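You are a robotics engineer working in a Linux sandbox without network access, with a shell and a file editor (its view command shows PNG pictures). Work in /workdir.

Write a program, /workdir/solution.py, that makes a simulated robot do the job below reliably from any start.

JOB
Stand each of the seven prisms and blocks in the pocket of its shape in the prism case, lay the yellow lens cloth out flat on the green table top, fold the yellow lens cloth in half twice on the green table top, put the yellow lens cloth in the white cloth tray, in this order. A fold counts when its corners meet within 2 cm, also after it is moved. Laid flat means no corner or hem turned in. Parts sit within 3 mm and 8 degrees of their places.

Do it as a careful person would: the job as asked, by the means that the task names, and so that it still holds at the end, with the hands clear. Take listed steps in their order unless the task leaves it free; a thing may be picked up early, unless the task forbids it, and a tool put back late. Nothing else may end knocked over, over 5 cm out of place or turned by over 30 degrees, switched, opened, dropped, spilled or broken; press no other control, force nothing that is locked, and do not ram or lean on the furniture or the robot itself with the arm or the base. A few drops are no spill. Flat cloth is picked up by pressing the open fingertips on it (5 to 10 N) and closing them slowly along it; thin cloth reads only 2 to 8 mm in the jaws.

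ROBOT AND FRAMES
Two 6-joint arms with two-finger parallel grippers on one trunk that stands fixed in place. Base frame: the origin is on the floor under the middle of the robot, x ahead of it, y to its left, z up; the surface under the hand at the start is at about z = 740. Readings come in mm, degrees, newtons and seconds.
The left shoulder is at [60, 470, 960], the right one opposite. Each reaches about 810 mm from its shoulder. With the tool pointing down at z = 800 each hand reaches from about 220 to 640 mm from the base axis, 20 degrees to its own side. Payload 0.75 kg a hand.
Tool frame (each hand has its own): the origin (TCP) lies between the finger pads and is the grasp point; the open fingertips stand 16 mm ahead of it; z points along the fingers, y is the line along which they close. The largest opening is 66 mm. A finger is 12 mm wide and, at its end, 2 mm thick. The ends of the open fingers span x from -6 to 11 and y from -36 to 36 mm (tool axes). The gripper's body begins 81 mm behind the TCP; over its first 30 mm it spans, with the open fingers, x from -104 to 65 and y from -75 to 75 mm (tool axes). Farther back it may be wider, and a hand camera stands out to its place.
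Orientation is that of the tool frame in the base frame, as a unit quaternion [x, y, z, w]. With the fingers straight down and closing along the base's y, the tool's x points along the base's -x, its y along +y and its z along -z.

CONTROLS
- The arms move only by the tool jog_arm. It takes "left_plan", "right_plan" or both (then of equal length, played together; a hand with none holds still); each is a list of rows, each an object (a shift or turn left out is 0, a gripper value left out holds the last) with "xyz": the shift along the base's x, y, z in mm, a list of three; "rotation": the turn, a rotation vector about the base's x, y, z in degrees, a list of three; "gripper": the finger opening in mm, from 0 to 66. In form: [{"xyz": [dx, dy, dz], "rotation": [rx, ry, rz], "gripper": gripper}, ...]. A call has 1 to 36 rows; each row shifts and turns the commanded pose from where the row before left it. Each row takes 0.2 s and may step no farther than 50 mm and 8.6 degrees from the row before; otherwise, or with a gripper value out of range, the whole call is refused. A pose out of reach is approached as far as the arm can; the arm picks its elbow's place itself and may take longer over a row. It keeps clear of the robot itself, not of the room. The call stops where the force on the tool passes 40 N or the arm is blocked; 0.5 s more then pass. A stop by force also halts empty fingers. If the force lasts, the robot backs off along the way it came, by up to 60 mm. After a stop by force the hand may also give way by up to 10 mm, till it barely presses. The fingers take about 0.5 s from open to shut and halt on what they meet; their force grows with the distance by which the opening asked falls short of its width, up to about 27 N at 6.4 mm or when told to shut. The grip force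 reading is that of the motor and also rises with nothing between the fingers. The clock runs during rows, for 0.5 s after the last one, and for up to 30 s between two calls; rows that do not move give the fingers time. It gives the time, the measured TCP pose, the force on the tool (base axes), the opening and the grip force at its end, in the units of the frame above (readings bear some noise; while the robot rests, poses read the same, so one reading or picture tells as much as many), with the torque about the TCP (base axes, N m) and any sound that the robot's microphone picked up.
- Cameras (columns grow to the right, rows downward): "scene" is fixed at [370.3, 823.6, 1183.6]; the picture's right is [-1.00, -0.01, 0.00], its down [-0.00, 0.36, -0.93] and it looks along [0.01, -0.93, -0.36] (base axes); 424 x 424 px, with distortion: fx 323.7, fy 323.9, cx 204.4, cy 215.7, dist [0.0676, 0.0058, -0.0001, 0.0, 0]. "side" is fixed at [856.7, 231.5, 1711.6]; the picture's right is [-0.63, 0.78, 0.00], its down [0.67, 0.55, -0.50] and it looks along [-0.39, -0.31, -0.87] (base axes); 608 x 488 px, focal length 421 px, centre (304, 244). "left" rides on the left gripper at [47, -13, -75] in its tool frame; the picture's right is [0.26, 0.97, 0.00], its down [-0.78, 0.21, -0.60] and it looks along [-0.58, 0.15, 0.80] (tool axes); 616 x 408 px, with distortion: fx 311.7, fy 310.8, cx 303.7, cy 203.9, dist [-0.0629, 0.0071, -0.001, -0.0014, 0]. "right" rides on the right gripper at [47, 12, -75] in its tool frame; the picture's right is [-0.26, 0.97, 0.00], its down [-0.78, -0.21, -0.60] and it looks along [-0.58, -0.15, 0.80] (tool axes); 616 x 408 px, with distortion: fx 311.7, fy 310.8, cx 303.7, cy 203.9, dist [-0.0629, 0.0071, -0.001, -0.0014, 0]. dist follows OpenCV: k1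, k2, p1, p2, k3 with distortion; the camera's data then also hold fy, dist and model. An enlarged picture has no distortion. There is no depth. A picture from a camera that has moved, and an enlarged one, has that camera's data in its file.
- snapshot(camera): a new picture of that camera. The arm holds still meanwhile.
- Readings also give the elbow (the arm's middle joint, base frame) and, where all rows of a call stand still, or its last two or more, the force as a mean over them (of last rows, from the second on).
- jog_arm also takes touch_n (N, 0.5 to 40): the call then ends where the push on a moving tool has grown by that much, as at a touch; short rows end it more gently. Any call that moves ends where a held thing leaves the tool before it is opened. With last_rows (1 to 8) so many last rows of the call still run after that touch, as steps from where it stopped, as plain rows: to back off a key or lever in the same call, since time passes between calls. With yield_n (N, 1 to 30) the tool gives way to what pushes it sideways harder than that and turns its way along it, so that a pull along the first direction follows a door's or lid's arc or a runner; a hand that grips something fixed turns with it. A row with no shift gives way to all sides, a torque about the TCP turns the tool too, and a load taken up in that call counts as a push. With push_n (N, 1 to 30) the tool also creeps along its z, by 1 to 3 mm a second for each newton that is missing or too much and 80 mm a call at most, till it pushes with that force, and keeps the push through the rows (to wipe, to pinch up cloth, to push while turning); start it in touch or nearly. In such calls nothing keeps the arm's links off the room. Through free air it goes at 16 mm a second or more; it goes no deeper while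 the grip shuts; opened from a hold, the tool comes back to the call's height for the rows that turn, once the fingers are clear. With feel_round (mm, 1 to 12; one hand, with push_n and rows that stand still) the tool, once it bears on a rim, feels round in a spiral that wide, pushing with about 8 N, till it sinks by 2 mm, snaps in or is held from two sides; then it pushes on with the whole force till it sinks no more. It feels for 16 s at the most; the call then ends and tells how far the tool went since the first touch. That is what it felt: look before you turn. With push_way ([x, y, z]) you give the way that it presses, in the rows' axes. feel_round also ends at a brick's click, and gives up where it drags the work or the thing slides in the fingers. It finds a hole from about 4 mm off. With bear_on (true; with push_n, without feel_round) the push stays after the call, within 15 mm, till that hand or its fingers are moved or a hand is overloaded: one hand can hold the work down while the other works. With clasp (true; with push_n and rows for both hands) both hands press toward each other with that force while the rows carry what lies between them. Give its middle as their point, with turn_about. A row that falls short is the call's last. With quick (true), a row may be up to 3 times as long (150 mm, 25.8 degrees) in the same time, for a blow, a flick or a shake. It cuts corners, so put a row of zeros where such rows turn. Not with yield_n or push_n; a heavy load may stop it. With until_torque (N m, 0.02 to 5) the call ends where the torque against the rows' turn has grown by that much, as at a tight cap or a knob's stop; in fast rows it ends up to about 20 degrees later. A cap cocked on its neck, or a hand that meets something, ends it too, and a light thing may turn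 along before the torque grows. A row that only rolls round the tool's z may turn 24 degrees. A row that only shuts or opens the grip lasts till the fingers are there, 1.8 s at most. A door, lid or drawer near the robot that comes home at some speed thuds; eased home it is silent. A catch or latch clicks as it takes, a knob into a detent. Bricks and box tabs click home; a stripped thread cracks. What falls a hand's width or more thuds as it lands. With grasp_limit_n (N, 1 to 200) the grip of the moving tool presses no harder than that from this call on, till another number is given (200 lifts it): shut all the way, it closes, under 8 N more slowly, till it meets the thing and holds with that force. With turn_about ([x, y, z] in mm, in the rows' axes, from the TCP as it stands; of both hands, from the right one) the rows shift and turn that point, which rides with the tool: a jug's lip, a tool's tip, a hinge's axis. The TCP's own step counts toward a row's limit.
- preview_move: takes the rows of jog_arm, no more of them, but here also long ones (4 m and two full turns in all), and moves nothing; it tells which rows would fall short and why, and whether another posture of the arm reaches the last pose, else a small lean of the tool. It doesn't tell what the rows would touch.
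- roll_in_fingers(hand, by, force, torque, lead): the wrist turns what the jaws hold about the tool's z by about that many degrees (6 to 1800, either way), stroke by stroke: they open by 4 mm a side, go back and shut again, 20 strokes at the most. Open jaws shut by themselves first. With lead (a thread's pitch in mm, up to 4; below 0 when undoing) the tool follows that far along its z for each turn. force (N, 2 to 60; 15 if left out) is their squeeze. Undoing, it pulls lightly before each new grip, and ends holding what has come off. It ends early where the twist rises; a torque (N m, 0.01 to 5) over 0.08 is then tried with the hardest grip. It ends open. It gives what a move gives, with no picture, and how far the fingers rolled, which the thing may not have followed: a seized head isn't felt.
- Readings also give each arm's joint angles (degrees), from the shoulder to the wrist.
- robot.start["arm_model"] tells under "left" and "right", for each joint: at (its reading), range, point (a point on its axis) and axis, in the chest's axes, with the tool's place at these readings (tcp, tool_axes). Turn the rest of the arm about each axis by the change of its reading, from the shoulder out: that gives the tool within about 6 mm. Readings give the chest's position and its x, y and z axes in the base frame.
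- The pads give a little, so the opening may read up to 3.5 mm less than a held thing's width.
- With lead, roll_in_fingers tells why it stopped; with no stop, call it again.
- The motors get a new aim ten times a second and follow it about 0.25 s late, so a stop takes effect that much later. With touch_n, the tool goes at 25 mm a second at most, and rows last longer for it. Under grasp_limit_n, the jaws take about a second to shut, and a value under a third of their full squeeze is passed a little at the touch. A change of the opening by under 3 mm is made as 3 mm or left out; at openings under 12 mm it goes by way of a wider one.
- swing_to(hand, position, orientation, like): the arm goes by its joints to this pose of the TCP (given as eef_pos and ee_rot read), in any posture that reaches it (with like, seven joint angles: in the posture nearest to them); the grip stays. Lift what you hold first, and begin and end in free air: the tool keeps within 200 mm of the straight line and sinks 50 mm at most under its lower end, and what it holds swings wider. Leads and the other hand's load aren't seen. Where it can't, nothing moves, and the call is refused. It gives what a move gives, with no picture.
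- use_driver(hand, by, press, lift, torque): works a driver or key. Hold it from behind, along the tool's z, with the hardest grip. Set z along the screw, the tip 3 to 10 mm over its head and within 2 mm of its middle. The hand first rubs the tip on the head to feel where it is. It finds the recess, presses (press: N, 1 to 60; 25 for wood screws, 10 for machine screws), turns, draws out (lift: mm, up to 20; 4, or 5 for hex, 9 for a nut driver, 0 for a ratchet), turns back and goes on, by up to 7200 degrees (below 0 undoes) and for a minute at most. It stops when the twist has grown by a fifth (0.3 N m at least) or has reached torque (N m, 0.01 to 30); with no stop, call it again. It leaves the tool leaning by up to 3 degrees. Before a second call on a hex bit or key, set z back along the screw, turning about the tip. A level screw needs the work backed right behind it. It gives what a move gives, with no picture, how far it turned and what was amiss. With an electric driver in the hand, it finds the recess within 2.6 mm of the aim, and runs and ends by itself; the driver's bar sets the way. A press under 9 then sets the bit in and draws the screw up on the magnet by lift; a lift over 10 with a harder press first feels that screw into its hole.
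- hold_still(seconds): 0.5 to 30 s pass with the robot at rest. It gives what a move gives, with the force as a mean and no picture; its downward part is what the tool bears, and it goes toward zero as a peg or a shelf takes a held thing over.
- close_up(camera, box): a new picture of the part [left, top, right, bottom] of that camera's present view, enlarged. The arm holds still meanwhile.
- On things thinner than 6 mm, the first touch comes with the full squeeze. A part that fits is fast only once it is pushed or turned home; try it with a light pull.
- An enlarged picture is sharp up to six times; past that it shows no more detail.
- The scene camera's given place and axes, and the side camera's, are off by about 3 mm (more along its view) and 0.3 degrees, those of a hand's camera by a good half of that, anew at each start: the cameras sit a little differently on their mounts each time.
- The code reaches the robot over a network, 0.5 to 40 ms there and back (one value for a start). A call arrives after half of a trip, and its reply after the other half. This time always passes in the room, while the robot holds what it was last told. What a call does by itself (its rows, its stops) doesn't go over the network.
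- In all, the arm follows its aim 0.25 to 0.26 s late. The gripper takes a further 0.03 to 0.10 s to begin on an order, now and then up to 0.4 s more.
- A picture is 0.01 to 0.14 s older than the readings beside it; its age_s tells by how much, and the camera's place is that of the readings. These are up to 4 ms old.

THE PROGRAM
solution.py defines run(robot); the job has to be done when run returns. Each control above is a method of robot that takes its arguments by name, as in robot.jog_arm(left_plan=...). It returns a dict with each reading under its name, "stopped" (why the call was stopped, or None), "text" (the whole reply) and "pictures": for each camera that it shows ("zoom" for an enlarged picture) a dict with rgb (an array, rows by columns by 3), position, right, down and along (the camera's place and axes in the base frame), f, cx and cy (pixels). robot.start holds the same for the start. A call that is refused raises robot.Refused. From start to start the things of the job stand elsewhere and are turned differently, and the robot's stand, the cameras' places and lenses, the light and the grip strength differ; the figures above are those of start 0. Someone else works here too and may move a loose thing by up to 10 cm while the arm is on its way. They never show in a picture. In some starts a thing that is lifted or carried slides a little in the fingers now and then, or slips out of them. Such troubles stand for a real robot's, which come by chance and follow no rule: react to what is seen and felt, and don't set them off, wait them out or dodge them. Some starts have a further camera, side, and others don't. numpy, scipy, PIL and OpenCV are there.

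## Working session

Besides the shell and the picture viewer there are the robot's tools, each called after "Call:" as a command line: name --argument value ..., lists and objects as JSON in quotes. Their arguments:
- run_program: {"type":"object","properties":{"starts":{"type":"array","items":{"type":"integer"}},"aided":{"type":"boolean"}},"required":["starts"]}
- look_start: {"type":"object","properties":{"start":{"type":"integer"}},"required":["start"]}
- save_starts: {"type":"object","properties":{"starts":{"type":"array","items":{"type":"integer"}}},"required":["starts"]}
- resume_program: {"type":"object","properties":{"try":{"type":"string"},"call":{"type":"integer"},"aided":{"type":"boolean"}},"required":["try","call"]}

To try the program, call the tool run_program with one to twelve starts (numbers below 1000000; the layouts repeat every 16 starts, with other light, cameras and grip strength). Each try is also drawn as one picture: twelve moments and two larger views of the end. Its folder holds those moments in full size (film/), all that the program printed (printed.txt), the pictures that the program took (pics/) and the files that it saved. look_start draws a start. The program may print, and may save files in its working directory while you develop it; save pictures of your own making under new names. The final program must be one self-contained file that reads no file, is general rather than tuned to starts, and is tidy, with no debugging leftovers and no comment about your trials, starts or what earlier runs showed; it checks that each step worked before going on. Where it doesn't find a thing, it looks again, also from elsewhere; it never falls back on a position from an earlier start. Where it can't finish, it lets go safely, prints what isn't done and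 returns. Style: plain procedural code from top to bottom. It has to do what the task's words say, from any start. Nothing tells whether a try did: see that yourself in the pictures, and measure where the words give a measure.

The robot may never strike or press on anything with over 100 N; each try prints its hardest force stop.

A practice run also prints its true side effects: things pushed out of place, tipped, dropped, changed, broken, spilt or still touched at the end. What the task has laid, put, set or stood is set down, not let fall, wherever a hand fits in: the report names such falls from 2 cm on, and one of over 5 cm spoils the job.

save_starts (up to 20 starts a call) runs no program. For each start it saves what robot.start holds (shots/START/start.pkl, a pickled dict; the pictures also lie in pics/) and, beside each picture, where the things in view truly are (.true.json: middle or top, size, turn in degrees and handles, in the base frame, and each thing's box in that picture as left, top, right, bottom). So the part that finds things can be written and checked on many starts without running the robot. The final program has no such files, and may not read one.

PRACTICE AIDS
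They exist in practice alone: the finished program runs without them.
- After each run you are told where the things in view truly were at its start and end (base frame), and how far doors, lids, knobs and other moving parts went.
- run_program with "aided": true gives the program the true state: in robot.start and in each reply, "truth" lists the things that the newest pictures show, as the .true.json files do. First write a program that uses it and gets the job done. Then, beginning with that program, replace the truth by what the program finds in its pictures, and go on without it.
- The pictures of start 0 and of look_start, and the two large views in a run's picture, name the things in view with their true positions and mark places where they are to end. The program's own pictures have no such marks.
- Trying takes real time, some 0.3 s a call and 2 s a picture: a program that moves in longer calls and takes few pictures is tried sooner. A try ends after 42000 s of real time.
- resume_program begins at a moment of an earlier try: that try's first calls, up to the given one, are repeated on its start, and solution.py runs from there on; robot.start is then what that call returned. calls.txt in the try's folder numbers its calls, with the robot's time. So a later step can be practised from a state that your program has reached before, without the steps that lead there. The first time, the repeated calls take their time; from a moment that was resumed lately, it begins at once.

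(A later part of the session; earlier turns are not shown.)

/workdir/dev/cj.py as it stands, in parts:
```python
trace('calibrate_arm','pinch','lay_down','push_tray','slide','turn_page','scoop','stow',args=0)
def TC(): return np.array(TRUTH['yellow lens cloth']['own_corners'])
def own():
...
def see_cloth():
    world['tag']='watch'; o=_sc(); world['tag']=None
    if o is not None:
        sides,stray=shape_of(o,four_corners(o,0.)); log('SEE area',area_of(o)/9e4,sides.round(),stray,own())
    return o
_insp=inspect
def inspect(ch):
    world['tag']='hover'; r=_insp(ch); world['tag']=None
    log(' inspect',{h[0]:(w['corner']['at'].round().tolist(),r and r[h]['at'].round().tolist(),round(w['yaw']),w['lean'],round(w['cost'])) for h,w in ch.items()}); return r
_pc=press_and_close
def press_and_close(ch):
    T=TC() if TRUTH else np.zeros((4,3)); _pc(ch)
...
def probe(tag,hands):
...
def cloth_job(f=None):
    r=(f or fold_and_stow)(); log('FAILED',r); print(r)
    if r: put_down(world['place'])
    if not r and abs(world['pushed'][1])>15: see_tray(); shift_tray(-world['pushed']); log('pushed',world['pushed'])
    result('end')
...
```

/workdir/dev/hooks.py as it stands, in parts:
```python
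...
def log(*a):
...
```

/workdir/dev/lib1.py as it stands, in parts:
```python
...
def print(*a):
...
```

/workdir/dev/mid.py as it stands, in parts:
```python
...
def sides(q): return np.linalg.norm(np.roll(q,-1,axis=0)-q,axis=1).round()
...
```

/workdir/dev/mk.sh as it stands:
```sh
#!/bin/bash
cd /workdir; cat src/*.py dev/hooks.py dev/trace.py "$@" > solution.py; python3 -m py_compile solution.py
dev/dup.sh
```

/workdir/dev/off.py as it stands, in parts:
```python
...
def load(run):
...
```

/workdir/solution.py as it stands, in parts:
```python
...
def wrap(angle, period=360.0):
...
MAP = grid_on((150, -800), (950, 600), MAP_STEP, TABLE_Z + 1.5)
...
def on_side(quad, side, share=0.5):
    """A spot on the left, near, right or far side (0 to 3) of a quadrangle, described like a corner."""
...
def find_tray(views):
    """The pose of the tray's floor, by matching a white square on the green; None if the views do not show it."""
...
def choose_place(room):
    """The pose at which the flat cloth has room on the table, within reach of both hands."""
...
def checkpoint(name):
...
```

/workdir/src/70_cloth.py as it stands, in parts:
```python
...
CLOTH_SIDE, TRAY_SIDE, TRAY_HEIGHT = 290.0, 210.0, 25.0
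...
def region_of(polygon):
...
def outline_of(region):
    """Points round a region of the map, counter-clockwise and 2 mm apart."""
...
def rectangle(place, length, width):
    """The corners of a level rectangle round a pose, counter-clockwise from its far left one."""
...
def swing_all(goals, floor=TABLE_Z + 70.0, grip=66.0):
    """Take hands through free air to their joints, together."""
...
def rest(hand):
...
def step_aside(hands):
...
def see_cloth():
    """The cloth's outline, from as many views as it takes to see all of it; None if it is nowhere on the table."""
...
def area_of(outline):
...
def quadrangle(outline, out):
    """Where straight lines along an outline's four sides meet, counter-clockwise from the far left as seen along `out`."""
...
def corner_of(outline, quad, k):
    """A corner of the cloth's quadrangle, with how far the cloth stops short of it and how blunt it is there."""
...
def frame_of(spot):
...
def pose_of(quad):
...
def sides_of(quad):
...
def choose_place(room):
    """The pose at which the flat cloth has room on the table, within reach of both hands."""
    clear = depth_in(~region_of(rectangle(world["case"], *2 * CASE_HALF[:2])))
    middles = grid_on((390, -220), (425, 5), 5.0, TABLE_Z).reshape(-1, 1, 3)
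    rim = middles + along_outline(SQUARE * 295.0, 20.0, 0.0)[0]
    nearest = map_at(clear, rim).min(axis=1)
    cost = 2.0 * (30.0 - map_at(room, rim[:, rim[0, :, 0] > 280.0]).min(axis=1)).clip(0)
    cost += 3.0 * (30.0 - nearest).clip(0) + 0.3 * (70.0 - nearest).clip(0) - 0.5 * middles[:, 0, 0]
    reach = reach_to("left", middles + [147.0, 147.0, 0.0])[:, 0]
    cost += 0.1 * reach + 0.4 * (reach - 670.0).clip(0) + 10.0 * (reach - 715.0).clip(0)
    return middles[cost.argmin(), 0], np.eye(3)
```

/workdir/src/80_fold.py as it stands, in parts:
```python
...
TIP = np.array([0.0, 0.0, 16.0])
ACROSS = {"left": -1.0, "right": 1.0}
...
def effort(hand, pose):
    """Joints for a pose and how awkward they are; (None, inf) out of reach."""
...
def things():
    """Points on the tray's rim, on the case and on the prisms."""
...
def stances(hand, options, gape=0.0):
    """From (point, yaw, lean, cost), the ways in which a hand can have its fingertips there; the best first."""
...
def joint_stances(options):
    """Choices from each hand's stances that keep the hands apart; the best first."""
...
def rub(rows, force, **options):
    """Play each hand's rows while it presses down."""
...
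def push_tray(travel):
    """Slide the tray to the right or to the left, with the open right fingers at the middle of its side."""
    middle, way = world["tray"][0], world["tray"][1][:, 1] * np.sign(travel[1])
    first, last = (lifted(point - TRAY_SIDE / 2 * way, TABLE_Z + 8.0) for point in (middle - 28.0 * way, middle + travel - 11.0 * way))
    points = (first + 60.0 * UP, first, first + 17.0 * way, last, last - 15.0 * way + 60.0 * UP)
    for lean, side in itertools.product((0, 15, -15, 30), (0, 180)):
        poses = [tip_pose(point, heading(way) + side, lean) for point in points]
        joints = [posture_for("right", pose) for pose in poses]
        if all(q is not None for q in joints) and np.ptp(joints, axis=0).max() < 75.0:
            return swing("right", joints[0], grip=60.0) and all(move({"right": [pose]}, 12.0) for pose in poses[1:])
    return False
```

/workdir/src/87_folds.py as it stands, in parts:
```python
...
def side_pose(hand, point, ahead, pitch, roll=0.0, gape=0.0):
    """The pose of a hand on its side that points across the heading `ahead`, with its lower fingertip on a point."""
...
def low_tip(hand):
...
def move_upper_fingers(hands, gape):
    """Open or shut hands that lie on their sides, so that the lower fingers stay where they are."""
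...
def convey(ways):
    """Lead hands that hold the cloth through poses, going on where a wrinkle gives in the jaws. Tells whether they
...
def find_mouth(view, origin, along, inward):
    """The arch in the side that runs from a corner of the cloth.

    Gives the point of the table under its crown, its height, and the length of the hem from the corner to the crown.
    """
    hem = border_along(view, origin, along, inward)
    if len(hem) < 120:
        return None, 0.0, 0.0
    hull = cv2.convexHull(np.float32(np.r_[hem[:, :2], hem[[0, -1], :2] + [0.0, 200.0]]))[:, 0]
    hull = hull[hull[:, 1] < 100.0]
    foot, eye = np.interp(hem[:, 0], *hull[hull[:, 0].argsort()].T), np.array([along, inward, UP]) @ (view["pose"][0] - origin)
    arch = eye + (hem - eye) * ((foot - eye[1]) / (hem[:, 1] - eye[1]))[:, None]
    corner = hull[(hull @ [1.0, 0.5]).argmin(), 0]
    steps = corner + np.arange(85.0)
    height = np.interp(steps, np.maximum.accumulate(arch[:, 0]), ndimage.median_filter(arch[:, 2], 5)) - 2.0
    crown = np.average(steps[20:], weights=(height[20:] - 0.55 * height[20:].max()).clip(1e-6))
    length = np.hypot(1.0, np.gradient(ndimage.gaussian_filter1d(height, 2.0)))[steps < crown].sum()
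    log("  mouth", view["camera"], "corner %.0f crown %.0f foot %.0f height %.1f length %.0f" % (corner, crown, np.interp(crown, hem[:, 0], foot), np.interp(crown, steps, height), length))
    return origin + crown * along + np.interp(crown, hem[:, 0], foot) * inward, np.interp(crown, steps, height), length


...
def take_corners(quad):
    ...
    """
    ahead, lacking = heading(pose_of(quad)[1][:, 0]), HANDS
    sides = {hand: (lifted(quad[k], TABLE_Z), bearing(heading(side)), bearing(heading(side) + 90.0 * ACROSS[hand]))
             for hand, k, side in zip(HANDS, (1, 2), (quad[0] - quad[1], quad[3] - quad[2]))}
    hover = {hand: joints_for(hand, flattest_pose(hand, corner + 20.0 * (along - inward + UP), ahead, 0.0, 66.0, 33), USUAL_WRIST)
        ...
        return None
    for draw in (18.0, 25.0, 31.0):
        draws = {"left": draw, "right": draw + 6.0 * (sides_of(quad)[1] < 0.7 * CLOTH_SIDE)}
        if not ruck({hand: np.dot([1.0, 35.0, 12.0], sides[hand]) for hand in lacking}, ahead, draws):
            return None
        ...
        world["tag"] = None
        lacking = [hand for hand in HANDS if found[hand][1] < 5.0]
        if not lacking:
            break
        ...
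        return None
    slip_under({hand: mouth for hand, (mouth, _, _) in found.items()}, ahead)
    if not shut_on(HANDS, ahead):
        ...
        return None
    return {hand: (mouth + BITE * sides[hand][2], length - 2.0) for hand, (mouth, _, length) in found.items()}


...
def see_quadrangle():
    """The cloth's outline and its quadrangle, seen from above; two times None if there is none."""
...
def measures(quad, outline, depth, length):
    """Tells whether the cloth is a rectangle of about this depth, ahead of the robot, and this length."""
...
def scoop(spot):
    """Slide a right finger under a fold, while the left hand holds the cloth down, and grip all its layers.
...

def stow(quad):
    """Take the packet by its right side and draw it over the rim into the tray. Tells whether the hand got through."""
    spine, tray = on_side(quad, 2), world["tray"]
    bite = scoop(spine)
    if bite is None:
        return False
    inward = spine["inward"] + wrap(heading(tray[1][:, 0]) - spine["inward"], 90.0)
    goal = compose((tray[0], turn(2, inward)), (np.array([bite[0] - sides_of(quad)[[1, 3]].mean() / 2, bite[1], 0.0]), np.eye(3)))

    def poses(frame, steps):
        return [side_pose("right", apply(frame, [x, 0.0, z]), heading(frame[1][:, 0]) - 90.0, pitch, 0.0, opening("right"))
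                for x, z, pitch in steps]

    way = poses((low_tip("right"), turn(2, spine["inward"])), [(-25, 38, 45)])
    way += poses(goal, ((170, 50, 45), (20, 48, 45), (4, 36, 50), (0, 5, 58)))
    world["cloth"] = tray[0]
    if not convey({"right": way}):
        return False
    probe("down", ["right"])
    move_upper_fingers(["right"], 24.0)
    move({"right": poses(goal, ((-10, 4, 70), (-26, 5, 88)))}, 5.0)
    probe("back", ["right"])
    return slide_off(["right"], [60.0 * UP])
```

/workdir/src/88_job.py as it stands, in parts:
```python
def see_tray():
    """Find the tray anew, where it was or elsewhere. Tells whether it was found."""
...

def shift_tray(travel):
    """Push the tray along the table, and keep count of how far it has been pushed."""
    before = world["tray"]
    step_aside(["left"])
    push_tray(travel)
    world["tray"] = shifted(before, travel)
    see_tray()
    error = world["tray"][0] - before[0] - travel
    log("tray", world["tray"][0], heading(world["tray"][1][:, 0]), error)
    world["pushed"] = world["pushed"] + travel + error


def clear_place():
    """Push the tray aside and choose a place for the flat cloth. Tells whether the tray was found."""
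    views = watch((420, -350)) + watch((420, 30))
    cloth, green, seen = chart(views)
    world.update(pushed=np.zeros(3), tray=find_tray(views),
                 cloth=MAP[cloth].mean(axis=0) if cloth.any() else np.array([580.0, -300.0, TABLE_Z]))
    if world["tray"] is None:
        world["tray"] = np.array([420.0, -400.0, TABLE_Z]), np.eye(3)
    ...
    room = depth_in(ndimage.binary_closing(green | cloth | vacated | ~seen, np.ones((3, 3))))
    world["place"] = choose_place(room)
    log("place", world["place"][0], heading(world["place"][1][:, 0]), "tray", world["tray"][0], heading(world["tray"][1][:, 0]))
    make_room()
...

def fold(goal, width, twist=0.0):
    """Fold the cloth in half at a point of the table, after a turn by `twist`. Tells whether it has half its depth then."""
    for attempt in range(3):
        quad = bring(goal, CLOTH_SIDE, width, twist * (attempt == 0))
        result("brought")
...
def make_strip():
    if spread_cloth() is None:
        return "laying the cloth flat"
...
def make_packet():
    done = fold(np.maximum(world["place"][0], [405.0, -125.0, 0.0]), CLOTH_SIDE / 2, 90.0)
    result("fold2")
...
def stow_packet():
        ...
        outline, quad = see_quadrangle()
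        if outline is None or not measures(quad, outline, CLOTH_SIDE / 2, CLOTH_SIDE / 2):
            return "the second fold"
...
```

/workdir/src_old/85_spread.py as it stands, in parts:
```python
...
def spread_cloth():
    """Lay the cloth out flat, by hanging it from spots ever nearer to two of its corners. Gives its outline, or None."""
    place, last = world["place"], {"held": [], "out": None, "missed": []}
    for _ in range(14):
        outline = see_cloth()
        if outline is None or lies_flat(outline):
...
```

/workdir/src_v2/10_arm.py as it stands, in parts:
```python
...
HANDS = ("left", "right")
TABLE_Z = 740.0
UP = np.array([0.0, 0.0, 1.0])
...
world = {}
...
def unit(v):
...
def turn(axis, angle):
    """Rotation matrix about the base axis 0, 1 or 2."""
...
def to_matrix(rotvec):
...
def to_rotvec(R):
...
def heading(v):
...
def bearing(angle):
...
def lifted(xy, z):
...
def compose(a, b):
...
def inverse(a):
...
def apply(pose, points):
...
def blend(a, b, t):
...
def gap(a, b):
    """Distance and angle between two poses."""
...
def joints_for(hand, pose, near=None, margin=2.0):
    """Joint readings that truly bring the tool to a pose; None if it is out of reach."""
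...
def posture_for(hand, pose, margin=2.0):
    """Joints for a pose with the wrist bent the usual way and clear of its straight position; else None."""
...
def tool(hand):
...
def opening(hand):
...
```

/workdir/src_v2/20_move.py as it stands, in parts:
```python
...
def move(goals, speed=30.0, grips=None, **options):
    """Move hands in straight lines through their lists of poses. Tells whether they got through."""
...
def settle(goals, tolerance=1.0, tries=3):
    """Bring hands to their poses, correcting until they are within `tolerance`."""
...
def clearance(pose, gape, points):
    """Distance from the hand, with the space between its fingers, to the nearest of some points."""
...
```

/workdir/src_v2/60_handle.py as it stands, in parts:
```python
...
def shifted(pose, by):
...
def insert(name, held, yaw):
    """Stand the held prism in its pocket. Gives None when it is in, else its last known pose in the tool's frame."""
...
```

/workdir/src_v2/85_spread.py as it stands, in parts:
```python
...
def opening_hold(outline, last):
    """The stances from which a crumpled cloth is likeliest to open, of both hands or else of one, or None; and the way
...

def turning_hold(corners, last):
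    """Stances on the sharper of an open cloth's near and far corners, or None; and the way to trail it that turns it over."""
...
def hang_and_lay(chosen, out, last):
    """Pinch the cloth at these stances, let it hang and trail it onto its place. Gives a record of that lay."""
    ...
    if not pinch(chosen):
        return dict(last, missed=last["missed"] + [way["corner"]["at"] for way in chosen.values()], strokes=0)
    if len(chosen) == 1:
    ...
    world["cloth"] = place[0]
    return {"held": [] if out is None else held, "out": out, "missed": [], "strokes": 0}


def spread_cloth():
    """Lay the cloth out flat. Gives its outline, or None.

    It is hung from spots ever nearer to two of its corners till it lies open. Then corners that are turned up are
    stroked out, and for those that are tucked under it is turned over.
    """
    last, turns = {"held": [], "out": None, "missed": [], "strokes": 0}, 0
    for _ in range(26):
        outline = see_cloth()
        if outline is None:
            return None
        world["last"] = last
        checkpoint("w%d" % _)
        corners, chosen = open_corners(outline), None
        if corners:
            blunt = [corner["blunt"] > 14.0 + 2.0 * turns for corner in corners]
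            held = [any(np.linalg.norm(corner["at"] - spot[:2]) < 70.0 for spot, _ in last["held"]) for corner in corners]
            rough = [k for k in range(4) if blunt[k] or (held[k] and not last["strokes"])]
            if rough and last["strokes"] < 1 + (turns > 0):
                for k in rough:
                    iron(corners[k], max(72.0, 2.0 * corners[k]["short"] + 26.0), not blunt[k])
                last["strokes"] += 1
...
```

```bash
cd /workdir && cp -r src src_v3 && grep -n "PLATFORM" src/*.py | head -3; grep -n "def shifted" -A3 src/*.py; cat > src/82_stroke.py <<'E'


# ---------------------------------------------------------------- sliding and smoothing the cloth

# One step of two fingertips that walk along the cloth, row by row: the hand's tilt, its advance and its opening.
FINGER_STEP = [(8, 0.0, 14), (8, 0.0, 14), (8, 4.5, 23), (8, 4.5, 23), (0, 4.5, 23), (0, 4.5, 23),
               (-8, 4.5, 23), (-8, 4.5, 23), (-8, 9.0, 14), (-8, 9.0, 14), (0, 9.0, 14)]


def slide_off(hands, shifts):
    return move({hand: [shifted(tool(hand), shift) for shift in shifts] for hand in hands}, 10.0)


def rows_through(poses):
    return [{"xyz": (b[0] - a[0]).round(3).tolist(), "rotation": to_rotvec(b[1] @ a[1].T).round(3).tolist()}
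            for a, b in zip(poses, poses[1:])]


def rocked(pose, rotvec):
    """A pose turned about its fingertips."""
    R = to_matrix(rotvec) @ pose[1]
    return pose[0] + (pose[1] - R) @ TIP, R


def come_down(chosen):
    """Bring the hands over their stances and set them down gently."""
    def poses(height):
        return {hand: shifted(way["pose"], height * UP) for hand, way in chosen.items()}

    over = {hand: posture_for(hand, pose, 0.0) for hand, pose in poses(45.0).items()}
    swing_all({hand: q for hand, q in over.items() if q is not None}, TABLE_Z + 45.0, max(way["gape"] for way in chosen.values()))
    settle(poses(10.0), 1.5, 2)
    move({hand: [pose] for hand, pose in poses(0.0).items()}, 4.0)


def riding_stances(hand, spot, frames, yaws, gape):
    """Stances on a spot, given in the first of some frames, from which a hand can go along with it through the others."""
    first, middle, last, points = frames[0], frames[len(frames) // 2], frames[-1], things()
    ways = stances(hand, [(apply(first, spot) + 2.0 * UP, yaw, lean, 2.0 * k)
                          for k, yaw in enumerate(yaws) for lean in (-15, 0, 15, 30, 42)], gape)
    for way in ways:
        way["own"] = compose(inverse(first), way["pose"])
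        for frame, z in ((first, 45.0), (middle, -4.0), (last, -4.0)):
            pose = shifted(compose(frame, way["own"]), z * UP)
            way["cost"] += effort(hand, pose)[1] if clearance(pose, gape, points) > 8.0 else np.inf
    return sorted((way for way in ways if way["cost"] < np.inf), key=lambda way: way["cost"])


def slide(first, last, spots):
    """Slide the cloth from one pose to another, with the fingertips of the left and the right hand on two spots of it.
    Tells whether they reach that far."""
    count = min(int(np.max(np.divide(gap(first, last), (8.0, 3.5)))) + 1, 33)
    frames, options = [blend(first, last, t) for t in np.linspace(0.0, 1.0, count + 1)], {}
    for hand, spot in zip(HANDS, np.c_[spots, [0.0, 0.0]]):
        middle = frames[len(frames) // 2]
        outward = heading(first[1] @ middle[1].T @ (apply(middle, spot) - world[hand]["shoulder"]))
        options[hand] = riding_stances(hand, spot, frames, outward + np.array([0.0, -20.0, 20.0]), 50.0)
    chosen = next(joint_stances(options), None)
    if chosen is None:
        log("NO SLIDE", first[0], last[0], spots, {h: len(w) for h, w in options.items()})
        return False
    come_down(chosen)
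    taut = 3.0 * unit(chosen["right"]["own"][0] - chosen["left"]["own"][0]) / count
    rub({hand: rows_through([compose(frame, shifted(way["own"], k * ACROSS[hand] * taut)) for k, frame in enumerate(frames)])
         for hand, way in chosen.items()}, 2.0)
    probe("slid", [])
    world["cloth"] = last[0]
    slide_off(HANDS, [40.0 * UP])
    return True


def draw(first, last):
    """Draw the open cloth from one pose to another by its leading part, as pushing would wrinkle it."""
    lead = np.clip(4.0 * (last[0] - first[0]) @ first[1][:, 0], -65.0, 85.0)
    return any(slide(first, last, [(share * lead, 105.0), (share * lead, -105.0)]) for share in (1.0, 0.5))


def swivel(first, angle):
    """Turn the open cloth on its place by a right angle, either way, in two stages."""
    poses = [first] + [(world["place"][0], turn(2, share * angle)) for share in (0.5, 1.0)]
    spot = 120.0 * bearing(90.0 - angle / 4)[:2]
    return all(slide(a, b, [spot, -spot]) for a, b in zip(poses, poses[1:]))


def scrape(first):
    """Let the cloth's near hem hang over the table's edge and draw it back, which unrolls what is tucked under there."""
    place = world["place"]
    over = np.array([world["edge"] + CLOTH_SIDE / 2 - 58.0, place[0][1], TABLE_Z]), place[1]
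    return world["edge"] > 210.0 and draw(first, over) and draw(shifted(over, [8.0, 0.0, 0.0]), shifted(place, [15.0, 0.0, 0.0]))


def tread(corners):
    """Press corners flat: the fingertips of a hand walk outward over each, one stepping on while the other bears."""
    options = {hand: riding_stances(hand, [56.0, 0.0, 0.0], [frame_of(corner), shifted(frame_of(corner), -60.0 * bearing(corner["inward"]))],
                                    corner["inward"] + np.array([-90.0, 90.0]), 14.0) for hand, corner in corners.items()}
    chosen = next((ways for hands in (HANDS, HANDS[:1], HANDS[1:])
                   for ways in joint_stances({hand: options[hand] for hand in hands})), None)
    log("  tread", chosen and {h: (round(w["yaw"]), w["lean"]) for h, w in chosen.items()})
    if chosen is None:
        return
    step_aside(hand for hand in HANDS if hand not in chosen)
    come_down(chosen)
    rows = {}
    for hand, way in chosen.items():
        inward, axis, _ = frame_of(corners[hand])[1].T
        rows[hand] = rows_through([way["pose"]] + [shifted(rocked(way["pose"], tilt * axis), -out * inward) for tilt, out, _ in FINGER_STEP])
        for k in (2, 8):
            rows[hand][k]["gripper"] = FINGER_STEP[k][2]
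    for _ in range(2):
        rub({hand: 3 * own for hand, own in rows.items()}, 3.0)
    probe("trod", chosen)
    slide_off(chosen, [40.0 * UP])


def open_corners(outline):
    """The corners of a cloth that lies open, though maybe not flat, counter-clockwise from the far left; else None."""
    if outline is None:
        return None
    quad = quadrangle(outline, 0.0)
    if area_of(outline) < 0.87 * CLOTH_SIDE ** 2 or np.abs(sides_of(quad) - 283.0).max() > 32.0:
        return None
    corners = [corner_of(outline, quad, k) for k in range(4)]
    log("OPEN", [(round(c["short"]), round(c["blunt"])) for c in corners], sides_of(quad).round())
    return corners if all(-12.0 < corner["short"] < 36.0 for corner in corners) else None


def doubtful_hems(corners, slack):
    """For the left, near, right and far hem: whether it or one of its corners may be turned in."""
    blunt = np.array([corner["blunt"] + 0.5 * corner["short"] > 15.0 + slack for corner in corners])
    short = sides_of([corner["at"] for corner in corners]) < CLOTH_SIDE - 13.0 - slack
    return blunt | np.roll(blunt, -1) | np.roll(short, 1) | np.roll(short, -1)


def flatten(corners, slack):
    """Rid the open cloth of turned-in corners and hems. Tells whether it lies flat then.

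    All corners are pressed flat; each hem that is still in doubt is turned toward the robot and drawn over the table's edge.
    """
    scraped, rough = np.zeros(4, bool), [(0, 3), (1, 2)]
    for _ in range(16):
        doubtful, pose = doubtful_hems(corners, slack), pose_of(np.array([corner["at"] for corner in corners]))
        due = doubtful & ~scraped
        log("FLATTEN", doubtful * 1, scraped * 1, rough)
        if rough:
            tread({hand: corners[k] for hand, k in zip(HANDS, rough.pop())})
        elif not due.any():
            return not doubtful.any()
        elif due[1]:
            scraped[1], rough = True, [(1, 2)]
            if not scrape(pose):
                return False
        else:
            way = -1 if due[2] and not due[0] else 1
            scraped = np.roll(scraped, way)
            if not swivel(pose, 90.0 * way):
                return False
        corners = open_corners(see_cloth())
        if corners is None:
            break
    return False
E
python3 - <<'E'
import sys; sys.path.insert(0,'/workdir/dev')
print(open('/workdir/dev/ed.py').read())
E
```

```text
src/60_handle.py:7:PLATFORM = np.array([[183.0, y, z] for y in range(-800, 800, 12) for z in range(836, 745, -15)])
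src/60_handle.py:47:    return np.concatenate(points + [apply(world["case"], lid), PLATFORM])
src/60_handle.py:38:def shifted(pose, by):
src/60_handle.py-39-    return pose[0] + by, pose[1]
src/60_handle.py-40-
src/60_handle.py-41-
import re
class F:
    def __init__(s,p): s.p='/workdir/'+p; s.s=open(s.p).read()
    def fn(s,name): return re.search(r'^def %s\(.*?\n(?=\n\n|\Z)'%name,s.s,re.S|re.M).group(0)
    def set(s,name,text): s.s=s.s.replace(s.fn(name),text.lstrip('\n')) if text else s.s.replace('\n\n'+s.fn(name),''); return s.save()
    def rep(s,a,b):
        assert s.s.count(a)>=1,('missing',a); s.s=s.s.replace(a,b); return s.save()
    def save(s): open(s.p,'w').write(s.s); return s
```

```bash
cd /workdir && python3 - <<'E'
import sys; sys.path.insert(0,'dev'); from ed import F
F('src/82_stroke.py').set('swivel','''
def swivel(first, angle):
    """Turn the open cloth on its place, in two stages."""
    place, spot = world["place"], 120.0 * bearing(90.0 - angle / 4)[:2]
    return all(slide(pose, (place[0], turn(2, 0.53 * angle)), [spot, -spot]) for pose in (first, place))
''')
f=F('src/85_spread.py'); f.set('turning_hold',''); f.set('open_corners','')
f.rep(', strokes=0)',')').rep(', "missed": [], "strokes": 0}\n\n',', "missed": []}\n\n')
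f.set('spread_cloth','''
def spread_cloth():
    """Hang the cloth from spots ever nearer to two of its corners till it lies open, and flatten it. Tells whether it
    lies flat."""
    last, slack = {"held": [], "out": None, "missed": []}, 0.0
    for _ in range(16):
        outline = see_cloth()
        world["last"] = last
        checkpoint("w%d" % _)
        corners = open_corners(outline)
        if corners:
            if flatten(corners, slack):
                return True
            outline, last, slack = see_cloth(), {"held": [], "out": None, "missed": []}, slack + 3.0
        chosen, out = (None, None) if outline is None else opening_hold(outline, last)
        log("CHOSE", chosen and {h: (w["corner"]["at"].round().tolist(), round(w["corner"]["doubt"])) for h, w in chosen.items()})
        if chosen is None:
            return False
        last = hang_and_lay(chosen, out, last)
    return False
''')
f=F('src/87_folds.py')
f.set('ruck','''
def ruck(points, ahead, draw):
    """Raise an arch in a side of the cloth: of two fingertips that press on it, the nearer is drawn toward the other."""
    chosen = next(joint_stances({
        hand: stances(hand, [(point + 2.0 * UP, ahead + 90.0 * ACROSS[hand], lean, 0.2 * lean) for lean in (0, 15, 30, 40)], 54.0)
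        for hand, point in points.items()}), None)
    if chosen is None:
        return False
    come_down({hand: dict(way, pose=rocked(way["pose"], 0.7 * bearing(ahead + 90.0))) for hand, way in chosen.items()})
    rows = [{"gripper": 54.0 - draw * k / 8, "xyz": (draw / 16 * bearing(ahead)).tolist()} for k in range(1, 9)]
    rub({hand: [{}, {}] + rows + [{}] for hand in chosen}, 5.0)
    log("  rucked", draw, opening("left"), opening("right"))
    return slide_off(chosen, [45.0 * UP])
''')
f.rep('''    Gives the point of the table under its crown, its height, and the length of the hem from the corner to the crown.
    """''','''    Gives the point of the table under its crown, its height, the length of the hem from the corner to the crown, and the
    corner.
    """''').rep("        return None, 0.0, 0.0\n","        return origin, 0.0, 0.0, origin\n")
f.rep("steps = corner + np.arange(85.0)","steps = corner + np.arange(64.0)").rep("steps[20:], weights=(height[20:] - 0.55 * height[20:].max())","steps[12:], weights=(height[12:] - 0.55 * height[12:].max())")
f.rep('''    return origin + crown * along + np.interp(crown, hem[:, 0], foot) * inward, np.interp(crown, steps, height), length''',
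'''    origin = origin + np.interp(crown, hem[:, 0], foot) * inward
    return origin + crown * along, np.interp(crown, steps, height), length, origin + corner * along''')
f.rep('''    for draw in (18.0, 25.0, 31.0):
        draws = {"left": draw, "right": draw + 6.0 * (sides_of(quad)[1] < 0.7 * CLOTH_SIDE)}
        if not ruck({hand: np.dot([1.0, 35.0, 12.0], sides[hand]) for hand in lacking}, ahead, draws):''','''    spot = [1.0, 39.0, 13.0 if sides_of(quad)[1] > 0.7 * CLOTH_SIDE else 18.0]
    for drawn in (28.0, 36.0, 42.0):
        if not ruck({hand: np.dot(spot, sides[hand]) for hand in lacking}, ahead, drawn):''')
f.rep('''        lacking = [hand for hand in HANDS if found[hand][1] < 5.0]
''','''        sides = {hand: (found[hand][3], *sides[hand][1:]) for hand in HANDS}
        lacking = [hand for hand in HANDS if found[hand][1] < 5.0]
''').rep("for hand, (mouth, _, _) in found.items()","for hand, (mouth, *_) in found.items()").rep("for hand, (mouth, _, length) in found.items()","for hand, (mouth, _, length, _) in found.items()")
f.rep("def ruck(points, ahead, draw)","def ruck(points, ahead, drawn)").rep('54.0 - draw * k / 8, "xyz": (draw / 16','54.0 - drawn * k / 8, "xyz": (drawn / 16')
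f.set('stow','''
def stow(quad):
    """Raise the packet by its right side, carry it hanging to the tray and lay it down there. Tells whether the hand got
    through."""
    spine, tray = on_side(quad, 2), world["tray"]
    bite = scoop(spine)
    if bite is None:
        return False
    width, inward = sides_of(quad)[[1, 3]].mean(), spine["inward"] + wrap(heading(tray[1][:, 0]) - spine["inward"], 90.0)
    goal, hang = compose((tray[0], turn(2, inward)), (np.array([bite[0] - width / 2 - 4.0, bite[1], 0.0]), np.eye(3))), width - bite[0]

    def poses(frame, steps, scale):
        return [side_pose("right", apply(frame, [scale * x, 0.0, scale * z + 8.0]), heading(frame[1][:, 0]) - 90.0, pitch, 0.0,
                          opening("right")) for x, z, pitch in steps]

    up = poses((low_tip("right"), turn(2, spine["inward"])), ((0.0, 0.3, 50), (0.2, 0.7, 58), (0.4, 1.0, 62), (0.3, 1.4, 65)), hang)
    down = poses(goal, ((1.1, 1.4, 85), (1.07, 1.0, 85), (0.8, 0.88, 80), (0.5, 0.7, 70), (0.22, 0.43, 60), (0.06, 0.18, 56),
                        (0.0, 0.0, 58)), hang)
    world["cloth"] = tray[0]
    for part in (up + down[:1], down[1:3], down[3:]):
        if not convey({"right": part}):
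            return False
        probe("down", ["right"])
    move_upper_fingers(["right"], 24.0)
    move({"right": poses(goal, ((-10, -1, 70), (-26, 0, 88)), 1.0)}, 5.0)
    probe("back", ["right"])
    return slide_off(["right"], [60.0 * UP])
''')
f=F('src/88_job.py')
f.set('shift_tray','''
def shift_tray(travel):
    """Push the tray along the table and look where it has got to."""
    step_aside(["left"])
    push_tray(travel)
    world["tray"] = shifted(world["tray"], travel)
    see_tray()
    log("tray", world["tray"][0], heading(world["tray"][1][:, 0]))


def restore_tray():
    """Push the tray back to where it stood. Tells whether it stands there."""
    see_tray()
    for _ in range(3):
        travel = world["tray's home"] - world["tray"][0]
        if abs(travel[1]) > 15.0:
            shift_tray(travel)
    return np.linalg.norm(world["tray's home"] - world["tray"][0]) < 45.0
''')
f.rep("world.update(pushed=np.zeros(3), tray=find_tray(views),\n                 cloth=","world.update(tray=find_tray(views), cloth=")
f.rep('''    world["place"] = choose_place(room)
''','''    on_table = (green | cloth)[150:450, :70].sum(axis=0) > 0.3 * seen[150:450, :70].sum(axis=0)
    world.update({"place": choose_place(room), "edge": MAP[0, :70, 0][~on_table].max(initial=150.0) + 3.0, "tray's home": world["tray"][0]})
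    log("edge", world["edge"])
''')
f.set('bring','''
def bring(goal, width, twist=0.0):
    """Slide the cloth to a point, square to the robot, after a turn by `twist`. Gives its quadrangle there, or None if it
    has not got its full depth and this width then."""
    for attempt in range(4):
        outline, quad = see_quadrangle()
        if outline is None:
            return None
        here, there = pose_of(quad), (goal, turn(2, twist))
        off, span = here[0] - goal, sides_of(quad)[1] / 2 - 25.0
        if attempt == 3 or (-25.0 < off[0] < 60.0 and abs(off[1]) < 28.0 and gap(here, there)[1] < 9.0):
            break
        if not (draw(here, there) if width == CLOTH_SIDE else slide(here, there, np.outer([1, -1], [0.0, min(span, 100.0)]))):
            break
        twist = 0.0
    return quad if measures(quad, outline, CLOTH_SIDE, width) else None
''')
f.rep("bring(goal, CLOTH_SIDE, width, twist","bring(goal, width, twist").rep("if spread_cloth() is None:","if not spread_cloth():")
F('src/80_fold.py').rep("middle + travel - 11.0 * way","middle + travel - 3.0 * way")
f=F('dev/cj.py'); f.rep("""    if not r and abs(world['pushed'][1])>15: see_tray(); shift_tray(-world['pushed']); log('pushed',world['pushed'])""","""    if not r: log('restored',restore_tray())""")
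f.rep("""sides.round(),stray,own())
""","""sides.round(),stray,own())
        if area_of(o)>7e4 and TRUTH:
            q=quadrangle(o,0.); T=TC(); s=''
            for k in range(4):
                j=np.linalg.norm(q[k]-T[:,:2],axis=1).argmin(); c=corner_of(o,q,k)
                s+=' | d%2d z%2d s%2d b%2d'%(np.linalg.norm(q[k]-T[j,:2]),T[j,2]-740,c['short'],c['blunt'])
            log('STATE',TRUTH['yellow lens cloth']['lies_open'],'t%d'%(TRUTH['yellow lens cloth']['top_z']-740),s,sides_of(q).round().astype(int),q.mean(0).round().astype(int),round(heading(pose_of(q)[1][:,0])))
""")
f.rep("'slide','turn_page'","'scrape','swivel','flatten','turn_page'")
E
grep -n "\bdraw\b\|\bswivel\b\|\bdue\b" src/*.py | cut -c1-140; cat dev/e73.py dev/dup.sh; dev/mk.sh dev/cj.py dev/e73.py; python3 -m pyflakes solution.py 2>&1 | head
```

```text
src/80_fold.py:276:    """Lift the cloth by both hands, draw it taut and trail it onto the table. Tells whether it went well."""
src/82_stroke.py:72:def draw(first, last):
src/82_stroke.py:78:def swivel(first, angle):
src/82_stroke.py:85:    """Let the cloth's near hem hang over the table's edge and draw it back, which unrolls what is tucked under there.""
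src/82_stroke.py:88:    return world["edge"] > 210.0 and draw(first, over) and draw(shifted(over, [8.0, 0.0, 0.0]), shifted(place, [15.0, 0.
src/82_stroke.py:141:        due = doubtful & ~scraped
src/82_stroke.py:145:        elif not due.any():
src/82_stroke.py:147:        elif due[1]:
src/82_stroke.py:152:            way = -1 if due[2] and not due[0] else 1
src/82_stroke.py:154:            if not swivel(pose, 90.0 * way):
src/85_spread.py:70:            swivel, out = abs(wrap(heading(left["at"] - right["at"]) - heading(across))), trailing(outline, left, right)
src/85_spread.py:71:            chosen = swivel < 125.0 and doubt < best[0] and turned_stances((left, right), out)
src/85_spread.py:73:                cost = doubt + 0.05 * swivel + 0.2 * sum(way["cost"] for way in chosen.values())
src/87_folds.py:91:    """Open hands that lie on their sides and draw them out of the cloth."""
src/87_folds.py:107:    log("  rucked", draw, opening("left"), opening("right"))
src/88_job.py:73:        if not (draw(here, there) if width == CLOTH_SIDE else slide(here, there, np.outer([1, -1], [0.0, min(span, 100.0)])
def main(robot):
    prepare(robot); cloth_job()
cd /workdir; cat src/*.py | grep -E "^(def |[A-Z_]+ =)" | sed -E 's/def ([a-z_0-9]+).*/\1/; s/ =.*//' | sort | uniq -d
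python3.13: No module named pyflakes
```

```bash
cd /workdir && sed -i 's/log("  rucked", draw,/log("  rucked", drawn,/' src/87_folds.py && sed -i 's/swivel, out = abs/twist, out = abs/; s/chosen = swivel < 125/chosen = twist < 125/; s/0.05 \* swivel/0.05 * twist/' src/85_spread.py && cat > dev/dry.py <<'E'
exec(open('/workdir/dev/off.py').read())
def log(*a): print('    ',*a)
def probe(*a): pass
def checkpoint(*a): pass
def result(*a): pass
def follow(paths,grips=None,**o):
    for h,p in paths.items():
        world[h]['q']=np.array(p[-1])
        if grips and h in grips: world['readings'][h+'_opening']=grips[h][-1]
    return True
_st=straight_track
def straight_track(*a,**k):
    r=_st(*a,**k)
    if r is None: print('   !! no track',a[0],[p[0].round() for p in a[1]])
    return r
class Rob:
    def jog_arm(s,**k):
        for h in HANDS:
            rows=k.get(h+'_plan')
            if rows:
                assert len(rows)<=36; p,R=tool(h)
                for r in rows:
                    json.dumps(r); p=p+r.get('xyz',[0,0,0]); R=to_matrix(r.get('rotation',[0,0,0]))@R
                    assert np.linalg.norm(r.get('rotation',0))<=8.6
                    if 'gripper' in r: world['readings'][h+'_opening']=max(r['gripper'],2.0)
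                    q=joints_for(h,(p,R),margin=0)
                    if q is None: print('   !! rub out of reach',h,p); break
                    world[h]['q']=q
def take_readings(r,c=None): return r
def setup(run):
    L=load(run); world['robot']=Rob(); world['readings']={'left_opening':66.,'right_opening':66.}; world.setdefault('edge',230.)
    for h in HANDS: world[h]['q']=rest(h)
    return L
def sq(c,w=290.,d=290.): return rectangle((np.array(c,float),np.eye(3)),d,w)[:,:2]
E
cat > /tmp/t.py <<'E'
exec(open('/workdir/dev/dry.py').read())
for s in (32,33,34,39,46,47):
    L=setup(f'092_start{s}'); world['tray']=pickle.loads(L['ckpt']['cal'][1])['tray']; P=world['place']; print(s,P[0]); q=sq(P[0]); o=outline_of(region_of(q)); C=open_corners(o)
    t=time.time()
    for pair in ((0,3),(1,2)): tread({h:C[k] for h,k in zip(HANDS,pair)})
    print('  scrape',scrape(P),'swivel',swivel(P,90),swivel(P,-90),'ruck',ruck({'left':lifted(q[1]+[39,-13],740),'right':lifted(q[2]+[39,13],740)},0.,28.))
    g=np.maximum(P[0],[405,-125,0]); print('  strip',slide(shifted(P,[40,0,0]),(g,turn(2,90)),np.outer([1,-1],[0,100.])))
    print('  stow',stow(sq(g+[35,0,0],147,147)),time.time()-t)
E
python3 /tmp/t.py
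```

```text
32 [ 390. -190.  740.]
     OPEN [(1, 1), (1, 0), (1, 1), (1, 1)] [290. 290. 290. 290.]
       tread {'right': (45, 0)}
       tread {'left': (-135, 30), 'right': (135, 30)}
     NO SLIDE [ 390. -190.  740.] [ 317. -190.  740.] [(np.float64(-65.0), 105.0), (np.float64(-65.0), -105.0)] {'left': 0, 'right': 2}
       rucked 28.0 26.0 26.0
  scrape True swivel True True ruck True
     NO SLIDE [ 430. -190.  740.] [ 405. -125.  740.] [[   0.  100.]
 [  -0. -100.]] {'left': 0, 'right': 8}
  strip False
  stow True 1.1663599014282227
33 [420.  -5. 740.]
     OPEN [(1, 1), (1, 0), (1, 1), (1, 1)] [290. 290. 290. 290.]
       tread {'left': (-45, 15), 'right': (45, 15)}
       tread {'left': (-135, 0), 'right': (-45, 0)}
     NO SLIDE [420.  -5. 740.] [317.  -5. 740.] [(np.float64(-65.0), 105.0), (np.float64(-65.0), -105.0)] {'left': 1, 'right': 1}
       rucked 28.0 26.0 26.0
  scrape True swivel True True ruck True
  strip True
  stow True 1.3462634086608887
34 [ 390. -150.  740.]
     OPEN [(1, 1), (1, 0), (1, 1), (1, 1)] [290. 290. 290. 290.]
       tread {'left': (-45, 30), 'right': (45, 0)}
       tread {'left': (-135, 30), 'right': (135, 30)}
     NO SLIDE [ 390. -150.  740.] [ 317. -150.  740.] [(np.float64(-65.0), 105.0), (np.float64(-65.0), -105.0)] {'left': 0, 'right': 2}
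       rucked 28.0 26.0 26.0
  scrape True swivel True True ruck True
  strip True
  stow True 1.2737269401550293
39 [420. -85. 740.]
     OPEN [(1, 1), (1, 0), (1, 1), (1, 1)] [290. 290. 290. 290.]
       tread {'left': (-45, 30), 'right': (45, 15)}
       tread {'left': (-135, 0), 'right': (-45, 0)}
     NO SLIDE [420. -85. 740.] [317. -85. 740.] [(np.float64(-65.0), 105.0), (np.float64(-65.0), -105.0)] {'left': 1, 'right': 1}
       rucked 28.0 26.0 26.0
  scrape True swivel True True ruck True
  strip True
  stow True 1.2940895557403564
46 [ 420. -110.  740.]
     OPEN [(1, 1), (1, 0), (1, 1), (1, 1)] [290. 290. 290. 290.]
       tread {'left': (-45, 30), 'right': (45, 0)}
       tread {'left': (-135, 0), 'right': (-45, -15)}
     NO SLIDE [ 420. -110.  740.] [ 317. -110.  740.] [(np.float64(-65.0), 105.0), (np.float64(-65.0), -105.0)] {'left': 0, 'right': 2}
       rucked 28.0 26.0 26.0
  scrape True swivel True True ruck True
  strip True
  stow True 1.26324462890625
47 [ 415. -185.  740.]
     OPEN [(1, 1), (1, 0), (1, 1), (1, 1)] [290. 290. 290. 290.]
       tread {'right': (45, 0)}
       tread {'left': (-135, 30), 'right': (-45, -15)}
   !! rub out of reach left [313.79 -78.13 758.72]
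   !! rub out of reach left [313.79 -78.13 758.72]
     NO SLIDE [ 415. -185.  740.] [ 317. -185.  740.] [(np.float64(-65.0), 105.0), (np.float64(-65.0), -105.0)] {'left': 0, 'right': 2}
     NO SLIDE [ 325. -185.  740.] [ 430. -185.  740.] [(np.float64(85.0), 105.0), (np.float64(85.0), -105.0)] {'left': 0, 'right': 9}
       rucked 28.0 26.0 26.0
  scrape True swivel True True ruck True
     NO SLIDE [ 455. -185.  740.] [ 415. -125.  740.] [[   0.  100.]
 [  -0. -100.]] {'left': 0, 'right': 7}
  strip False
  stow True 1.1355702877044678
```

```bash
cd /workdir && python3 - <<'E'
import sys; sys.path.insert(0,'dev'); from ed import F
f=F('src/82_stroke.py')
f.set('riding_stances','''
def riding_stances(hand, frames, yaws, gape):
    """Stances on the origin of the first of some frames, from which a hand can go along with it to the others."""
    ways = stances(hand, [(frames[0][0] + 2.0 * UP, yaw, lean, 2.0 * k)
                          for k, yaw in enumerate(yaws) for lean in (-30, -15, 0, 15, 30, 40, 47)], gape)
    points = things()
    for way in ways:
        way["own"] = compose(inverse(frames[0]), way["pose"])
        for pose in [shifted(way["pose"], 45.0 * UP)] + [shifted(compose(frame, way["own"]), -4.0 * UP) for frame in frames[1:]]:
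            way["cost"] += effort(hand, pose)[1] if clearance(pose, gape, points) > 5.0 else np.inf
    return sorted((way for way in ways if way["cost"] < np.inf), key=lambda way: way["cost"])
''')
f.set('slide','''
def slide(first, last, spots):
    """Slide the cloth from one pose to another, with the fingertips of the left and the right hand on two spots of it.
    Tells whether they reach that far."""
    count = min(int(np.max(np.divide(gap(first, last), (8.0, 3.5)))) + 1, 33)
    spots, frames, options = np.c_[spots, [0.0, 0.0]], {}, {}
    for hand, spot in zip(HANDS, spots):
        taut = 3.0 * unit(spot - spots.mean(axis=0))
        frames[hand] = [compose(blend(first, last, t), (spot + t * taut, np.eye(3))) for t in np.linspace(0.0, 1.0, count + 1)]
        stages = [frames[hand][k] for k in (0, count // 2, count)]
        outward = heading(first[1] @ stages[1][1].T @ (stages[1][0] - world[hand]["shoulder"]))
        options[hand] = riding_stances(hand, stages, outward + np.array([0.0, -20.0, 20.0, -40.0, 40.0]), 50.0)
    chosen = next(joint_stances(options), None)
    if chosen is None:
        log("NO SLIDE", first[0], last[0], spots[0], {h: len(w) for h, w in options.items()})
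        return False
    come_down(chosen)
    rub({hand: rows_through([compose(frame, way["own"]) for frame in frames[hand]]) for hand, way in chosen.items()}, 2.0)
    probe("slid", [])
    world["cloth"] = last[0]
    slide_off(HANDS, [40.0 * UP])
    return True
''')
f.rep("for share in (1.0, 0.5))","for share in (1.0, 0.7, 0.3))")
f.rep('''    options = {hand: riding_stances(hand, [56.0, 0.0, 0.0], [frame_of(corner), shifted(frame_of(corner), -60.0 * bearing(corner["inward"]))],
                                    corner["inward"] + np.array([-90.0, 90.0]), 14.0) for hand, corner in corners.items()}
''','''    stages = [(np.array([depth, 0.0, 0.0]), turn(1, tilt)) for depth, tilt in ((56, 0), (56, 8), (56, -8), (6, 8), (6, -8))]
    options = {hand: riding_stances(hand, [compose(frame_of(corner), stage) for stage in stages],
                                    corner["inward"] + np.array([-90.0, 90.0]), 14.0) for hand, corner in corners.items()}
''')
f=F('src/88_job.py')
f.set('bring','''
def bring(goal, width):
    """Slide the cloth to a point, square to the robot and with its long sides pointing ahead. Gives its quadrangle there,
    or None if it has not got its full depth and this width then."""
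    for attempt in range(5):
        outline, quad = see_quadrangle()
        if outline is None:
            return None
        here, (depth, across, _, _) = pose_of(quad), sides_of(quad)
        there, off = (goal, turn(2, 90.0 * (across > 1.3 * depth))), here[0] - goal
        if attempt == 4 or (-25.0 < off[0] < 60.0 and abs(off[1]) < 28.0 and gap(here, there)[1] < 9.0):
            break
        spots = np.outer([1, -1], [0.0, min(across / 2 - 20.0, 100.0)])
        if not (draw(here, there) if width == CLOTH_SIDE else slide(here, there, spots) or slide(here, (goal, here[1]), spots)):
            break
    return quad if measures(quad, outline, CLOTH_SIDE, width) else None
''')
f.rep("bring(goal, width, twist * (attempt == 0))","bring(goal, width)").rep("def fold(goal, width, twist=0.0):","def fold(goal, width):").rep(" of the table, after a turn by `twist`. Tells"," of the table. Tells").rep("CLOTH_SIDE / 2, 90.0)","CLOTH_SIDE / 2)")
E
sed -i 's/slide(shifted(P,\[40,0,0\]),(g,turn(2,90)),np.outer(\[1,-1\],\[0,100.\]))/slide(shifted(P,[40,0,0]),(g,P[1]),np.outer([1,-1],[0,100.])),slide((g+[8,-8,0],P[1]),(g,turn(2,90)),np.outer([1,-1],[0,100.]))/' /tmp/t.py; python3 /tmp/t.py | grep -v "OPEN\|rucked"
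```

```text
32 [ 390. -190.  740.]
       tread {'left': (-45, 40), 'right': (45, 0)}
       tread {'right': (-45, -30)}
  scrape True swivel True True ruck True
  strip True True
  stow True 1.5266263484954834
33 [420.  -5. 740.]
       tread {'left': (-45, 15), 'right': (45, 15)}
       tread {'left': (-135, 0), 'right': (-45, 0)}
     NO SLIDE [420.  -5. 740.] [317.  -5. 740.] [-65. 105.   0.] {'left': 5, 'right': 5}
  scrape True swivel True True ruck True
  strip True True
  stow True 1.9857757091522217
34 [ 390. -150.  740.]
       tread {'left': (-45, 30), 'right': (45, 0)}
       tread {'left': (-135, 30), 'right': (-45, -30)}
  scrape True swivel True True ruck True
  strip True True
  stow True 1.684248685836792
39 [420. -85. 740.]
       tread {'left': (-45, 30), 'right': (45, 0)}
       tread {'left': (-135, 0), 'right': (-45, -30)}
  scrape True swivel True True ruck True
  strip True True
  stow True 1.818467617034912
46 [ 420. -110.  740.]
       tread {'left': (-45, 30), 'right': (45, 0)}
       tread {'left': (-135, 0), 'right': (-45, -30)}
     NO SLIDE [ 420. -110.  740.] [ 317. -110.  740.] [-65. 105.   0.] {'left': 0, 'right': 7}
  scrape True swivel True True ruck True
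  strip True True
  stow True 1.884472370147705
47 [ 415. -185.  740.]
       tread {'right': (45, 0)}
       tread {'right': (-45, -30)}
  scrape True swivel True True ruck True
  strip True True
  stow True 1.5519685745239258
```

```bash
cd /workdir && python3 - <<'E'
import sys; sys.path.insert(0,'dev'); from ed import F
f=F('src/82_stroke.py')
f.set('tread','''
def treading_stances(hand, corner):
    """Stances from which a hand's fingertips can walk outward over a corner; the best first."""
    stages, ways = [(np.array([depth, 0.0, 0.0]), turn(1, tilt)) for depth, tilt in ((56, 0), (56, 8), (56, -8), (6, 8), (6, -8))], []
    for off in (0.0, -20.0, 20.0):
        frame = frame_of(dict(corner, inward=corner["inward"] + off))
        ways += [dict(way, axes=frame[1].T, cost=way["cost"] + abs(off)) for way in riding_stances(
            hand, [compose(frame, stage) for stage in stages], corner["inward"] + off + np.array([-90.0, 90.0]), 14.0)]
    return sorted(ways, key=lambda way: way["cost"])


def tread(corners):
    """Press corners flat: the fingertips of a hand walk outward over each, one stepping on while the other bears."""
    options = {hand: treading_stances(hand, corner) for hand, corner in corners.items()}
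    chosen = next((ways for hands in (HANDS, HANDS[:1], HANDS[1:])
                   for ways in joint_stances({hand: options[hand] for hand in hands})), None)
    log("  tread", chosen and {h: (round(w["yaw"]), w["lean"]) for h, w in chosen.items()})
    if chosen is None:
        return
    step_aside(hand for hand in HANDS if hand not in chosen)
    come_down(chosen)
    rows = {}
    for hand, way in chosen.items():
        inward, axis, _ = way["axes"]
        rows[hand] = rows_through([way["pose"]] + [shifted(rocked(way["pose"], tilt * axis), -out * inward) for tilt, out, _ in FINGER_STEP])
        for k in (2, 8):
            rows[hand][k]["gripper"] = FINGER_STEP[k][2]
    for _ in range(2):
        rub({hand: 3 * own for hand, own in rows.items()}, 3.0)
    probe("trod", chosen)
    slide_off(chosen, [40.0 * UP])
''')
F('src/70_cloth.py').rep("10.0 * (reach - 715.0)","10.0 * (reach - 700.0)")
E
sed -i "s/P=world\['place'\];/P=world['place']; P[0][0]-=20*(s==47);/" /tmp/t.py; python3 /tmp/t.py | grep -v "OPEN\|rucked\|True True"; dev/mk.sh dev/cj.py dev/e73.py
```

```text
32 [ 390. -190.  740.]
       tread {'left': (-45, 40), 'right': (45, 0)}
       tread {'right': (-45, -30)}
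  stow True 1.8959579467773438
33 [420.  -5. 740.]
       tread {'left': (-45, 15), 'right': (45, 15)}
       tread {'left': (-135, 0), 'right': (-45, 0)}
     NO SLIDE [420.  -5. 740.] [317.  -5. 740.] [-65. 105.   0.] {'left': 5, 'right': 5}
  stow True 2.3249709606170654
34 [ 390. -150.  740.]
       tread {'left': (-45, 30), 'right': (45, 0)}
       tread {'left': (-135, 30), 'right': (-45, -30)}
  stow True 1.9874958992004395
39 [420. -85. 740.]
       tread {'left': (-45, 30), 'right': (45, 0)}
       tread {'left': (-135, 0), 'right': (-45, -30)}
  stow True 2.1458182334899902
46 [ 420. -110.  740.]
       tread {'left': (-45, 30), 'right': (45, 0)}
       tread {'left': (-135, 0), 'right': (-45, -30)}
     NO SLIDE [ 420. -110.  740.] [ 317. -110.  740.] [-65. 105.   0.] {'left': 0, 'right': 7}
  stow True 2.2005419731140137
47 [ 395. -185.  740.]
       tread {'left': (-45, 40), 'right': (45, 0)}
       tread {'left': (-115, 40), 'right': (-45, -30)}
  stow True 1.8915913105010986
```

```bash
cd /workdir && cat > /tmp/t2.py <<'E'
exec(open('/workdir/dev/dry.py').read())
L=setup('092_start32'); world['tray']=pickle.loads(L['ckpt']['cal'][1])['tray']
for y in (-210,-190,-170,-150,-100):
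    print(y,[(x,len(treading_stances('left',{'at':np.array([x-145,y+145.]),'inward':-45.})),len(treading_stances('left',{'at':np.array([x+145,y+145.]),'inward':-135.})),len(treading_stances('right',{'at':np.array([x-145,y-145.]),'inward':45.}))) for x in range(360,450,15)])
E
python3 /tmp/t2.py
```

```text
-210 [(360, 0, 2, 1), (375, 0, 0, 1), (390, 1, 0, 4), (405, 2, 0, 7), (420, 2, 0, 11), (435, 1, 0, 17)]
-190 [(360, 1, 1, 1), (375, 1, 2, 3), (390, 0, 1, 4), (405, 2, 0, 8), (420, 2, 0, 12), (435, 2, 0, 15)]
-170 [(360, 0, 3, 1), (375, 0, 2, 1), (390, 2, 0, 6), (405, 4, 0, 10), (420, 4, 0, 16), (435, 4, 0, 21)]
-150 [(360, 2, 0, 2), (375, 2, 0, 2), (390, 2, 0, 7), (405, 6, 0, 12), (420, 7, 0, 18), (435, 4, 0, 26)]
-100 [(360, 2, 0, 4), (375, 4, 0, 5), (390, 4, 0, 10), (405, 6, 0, 15), (420, 4, 0, 21), (435, 0, 0, 25)]
```

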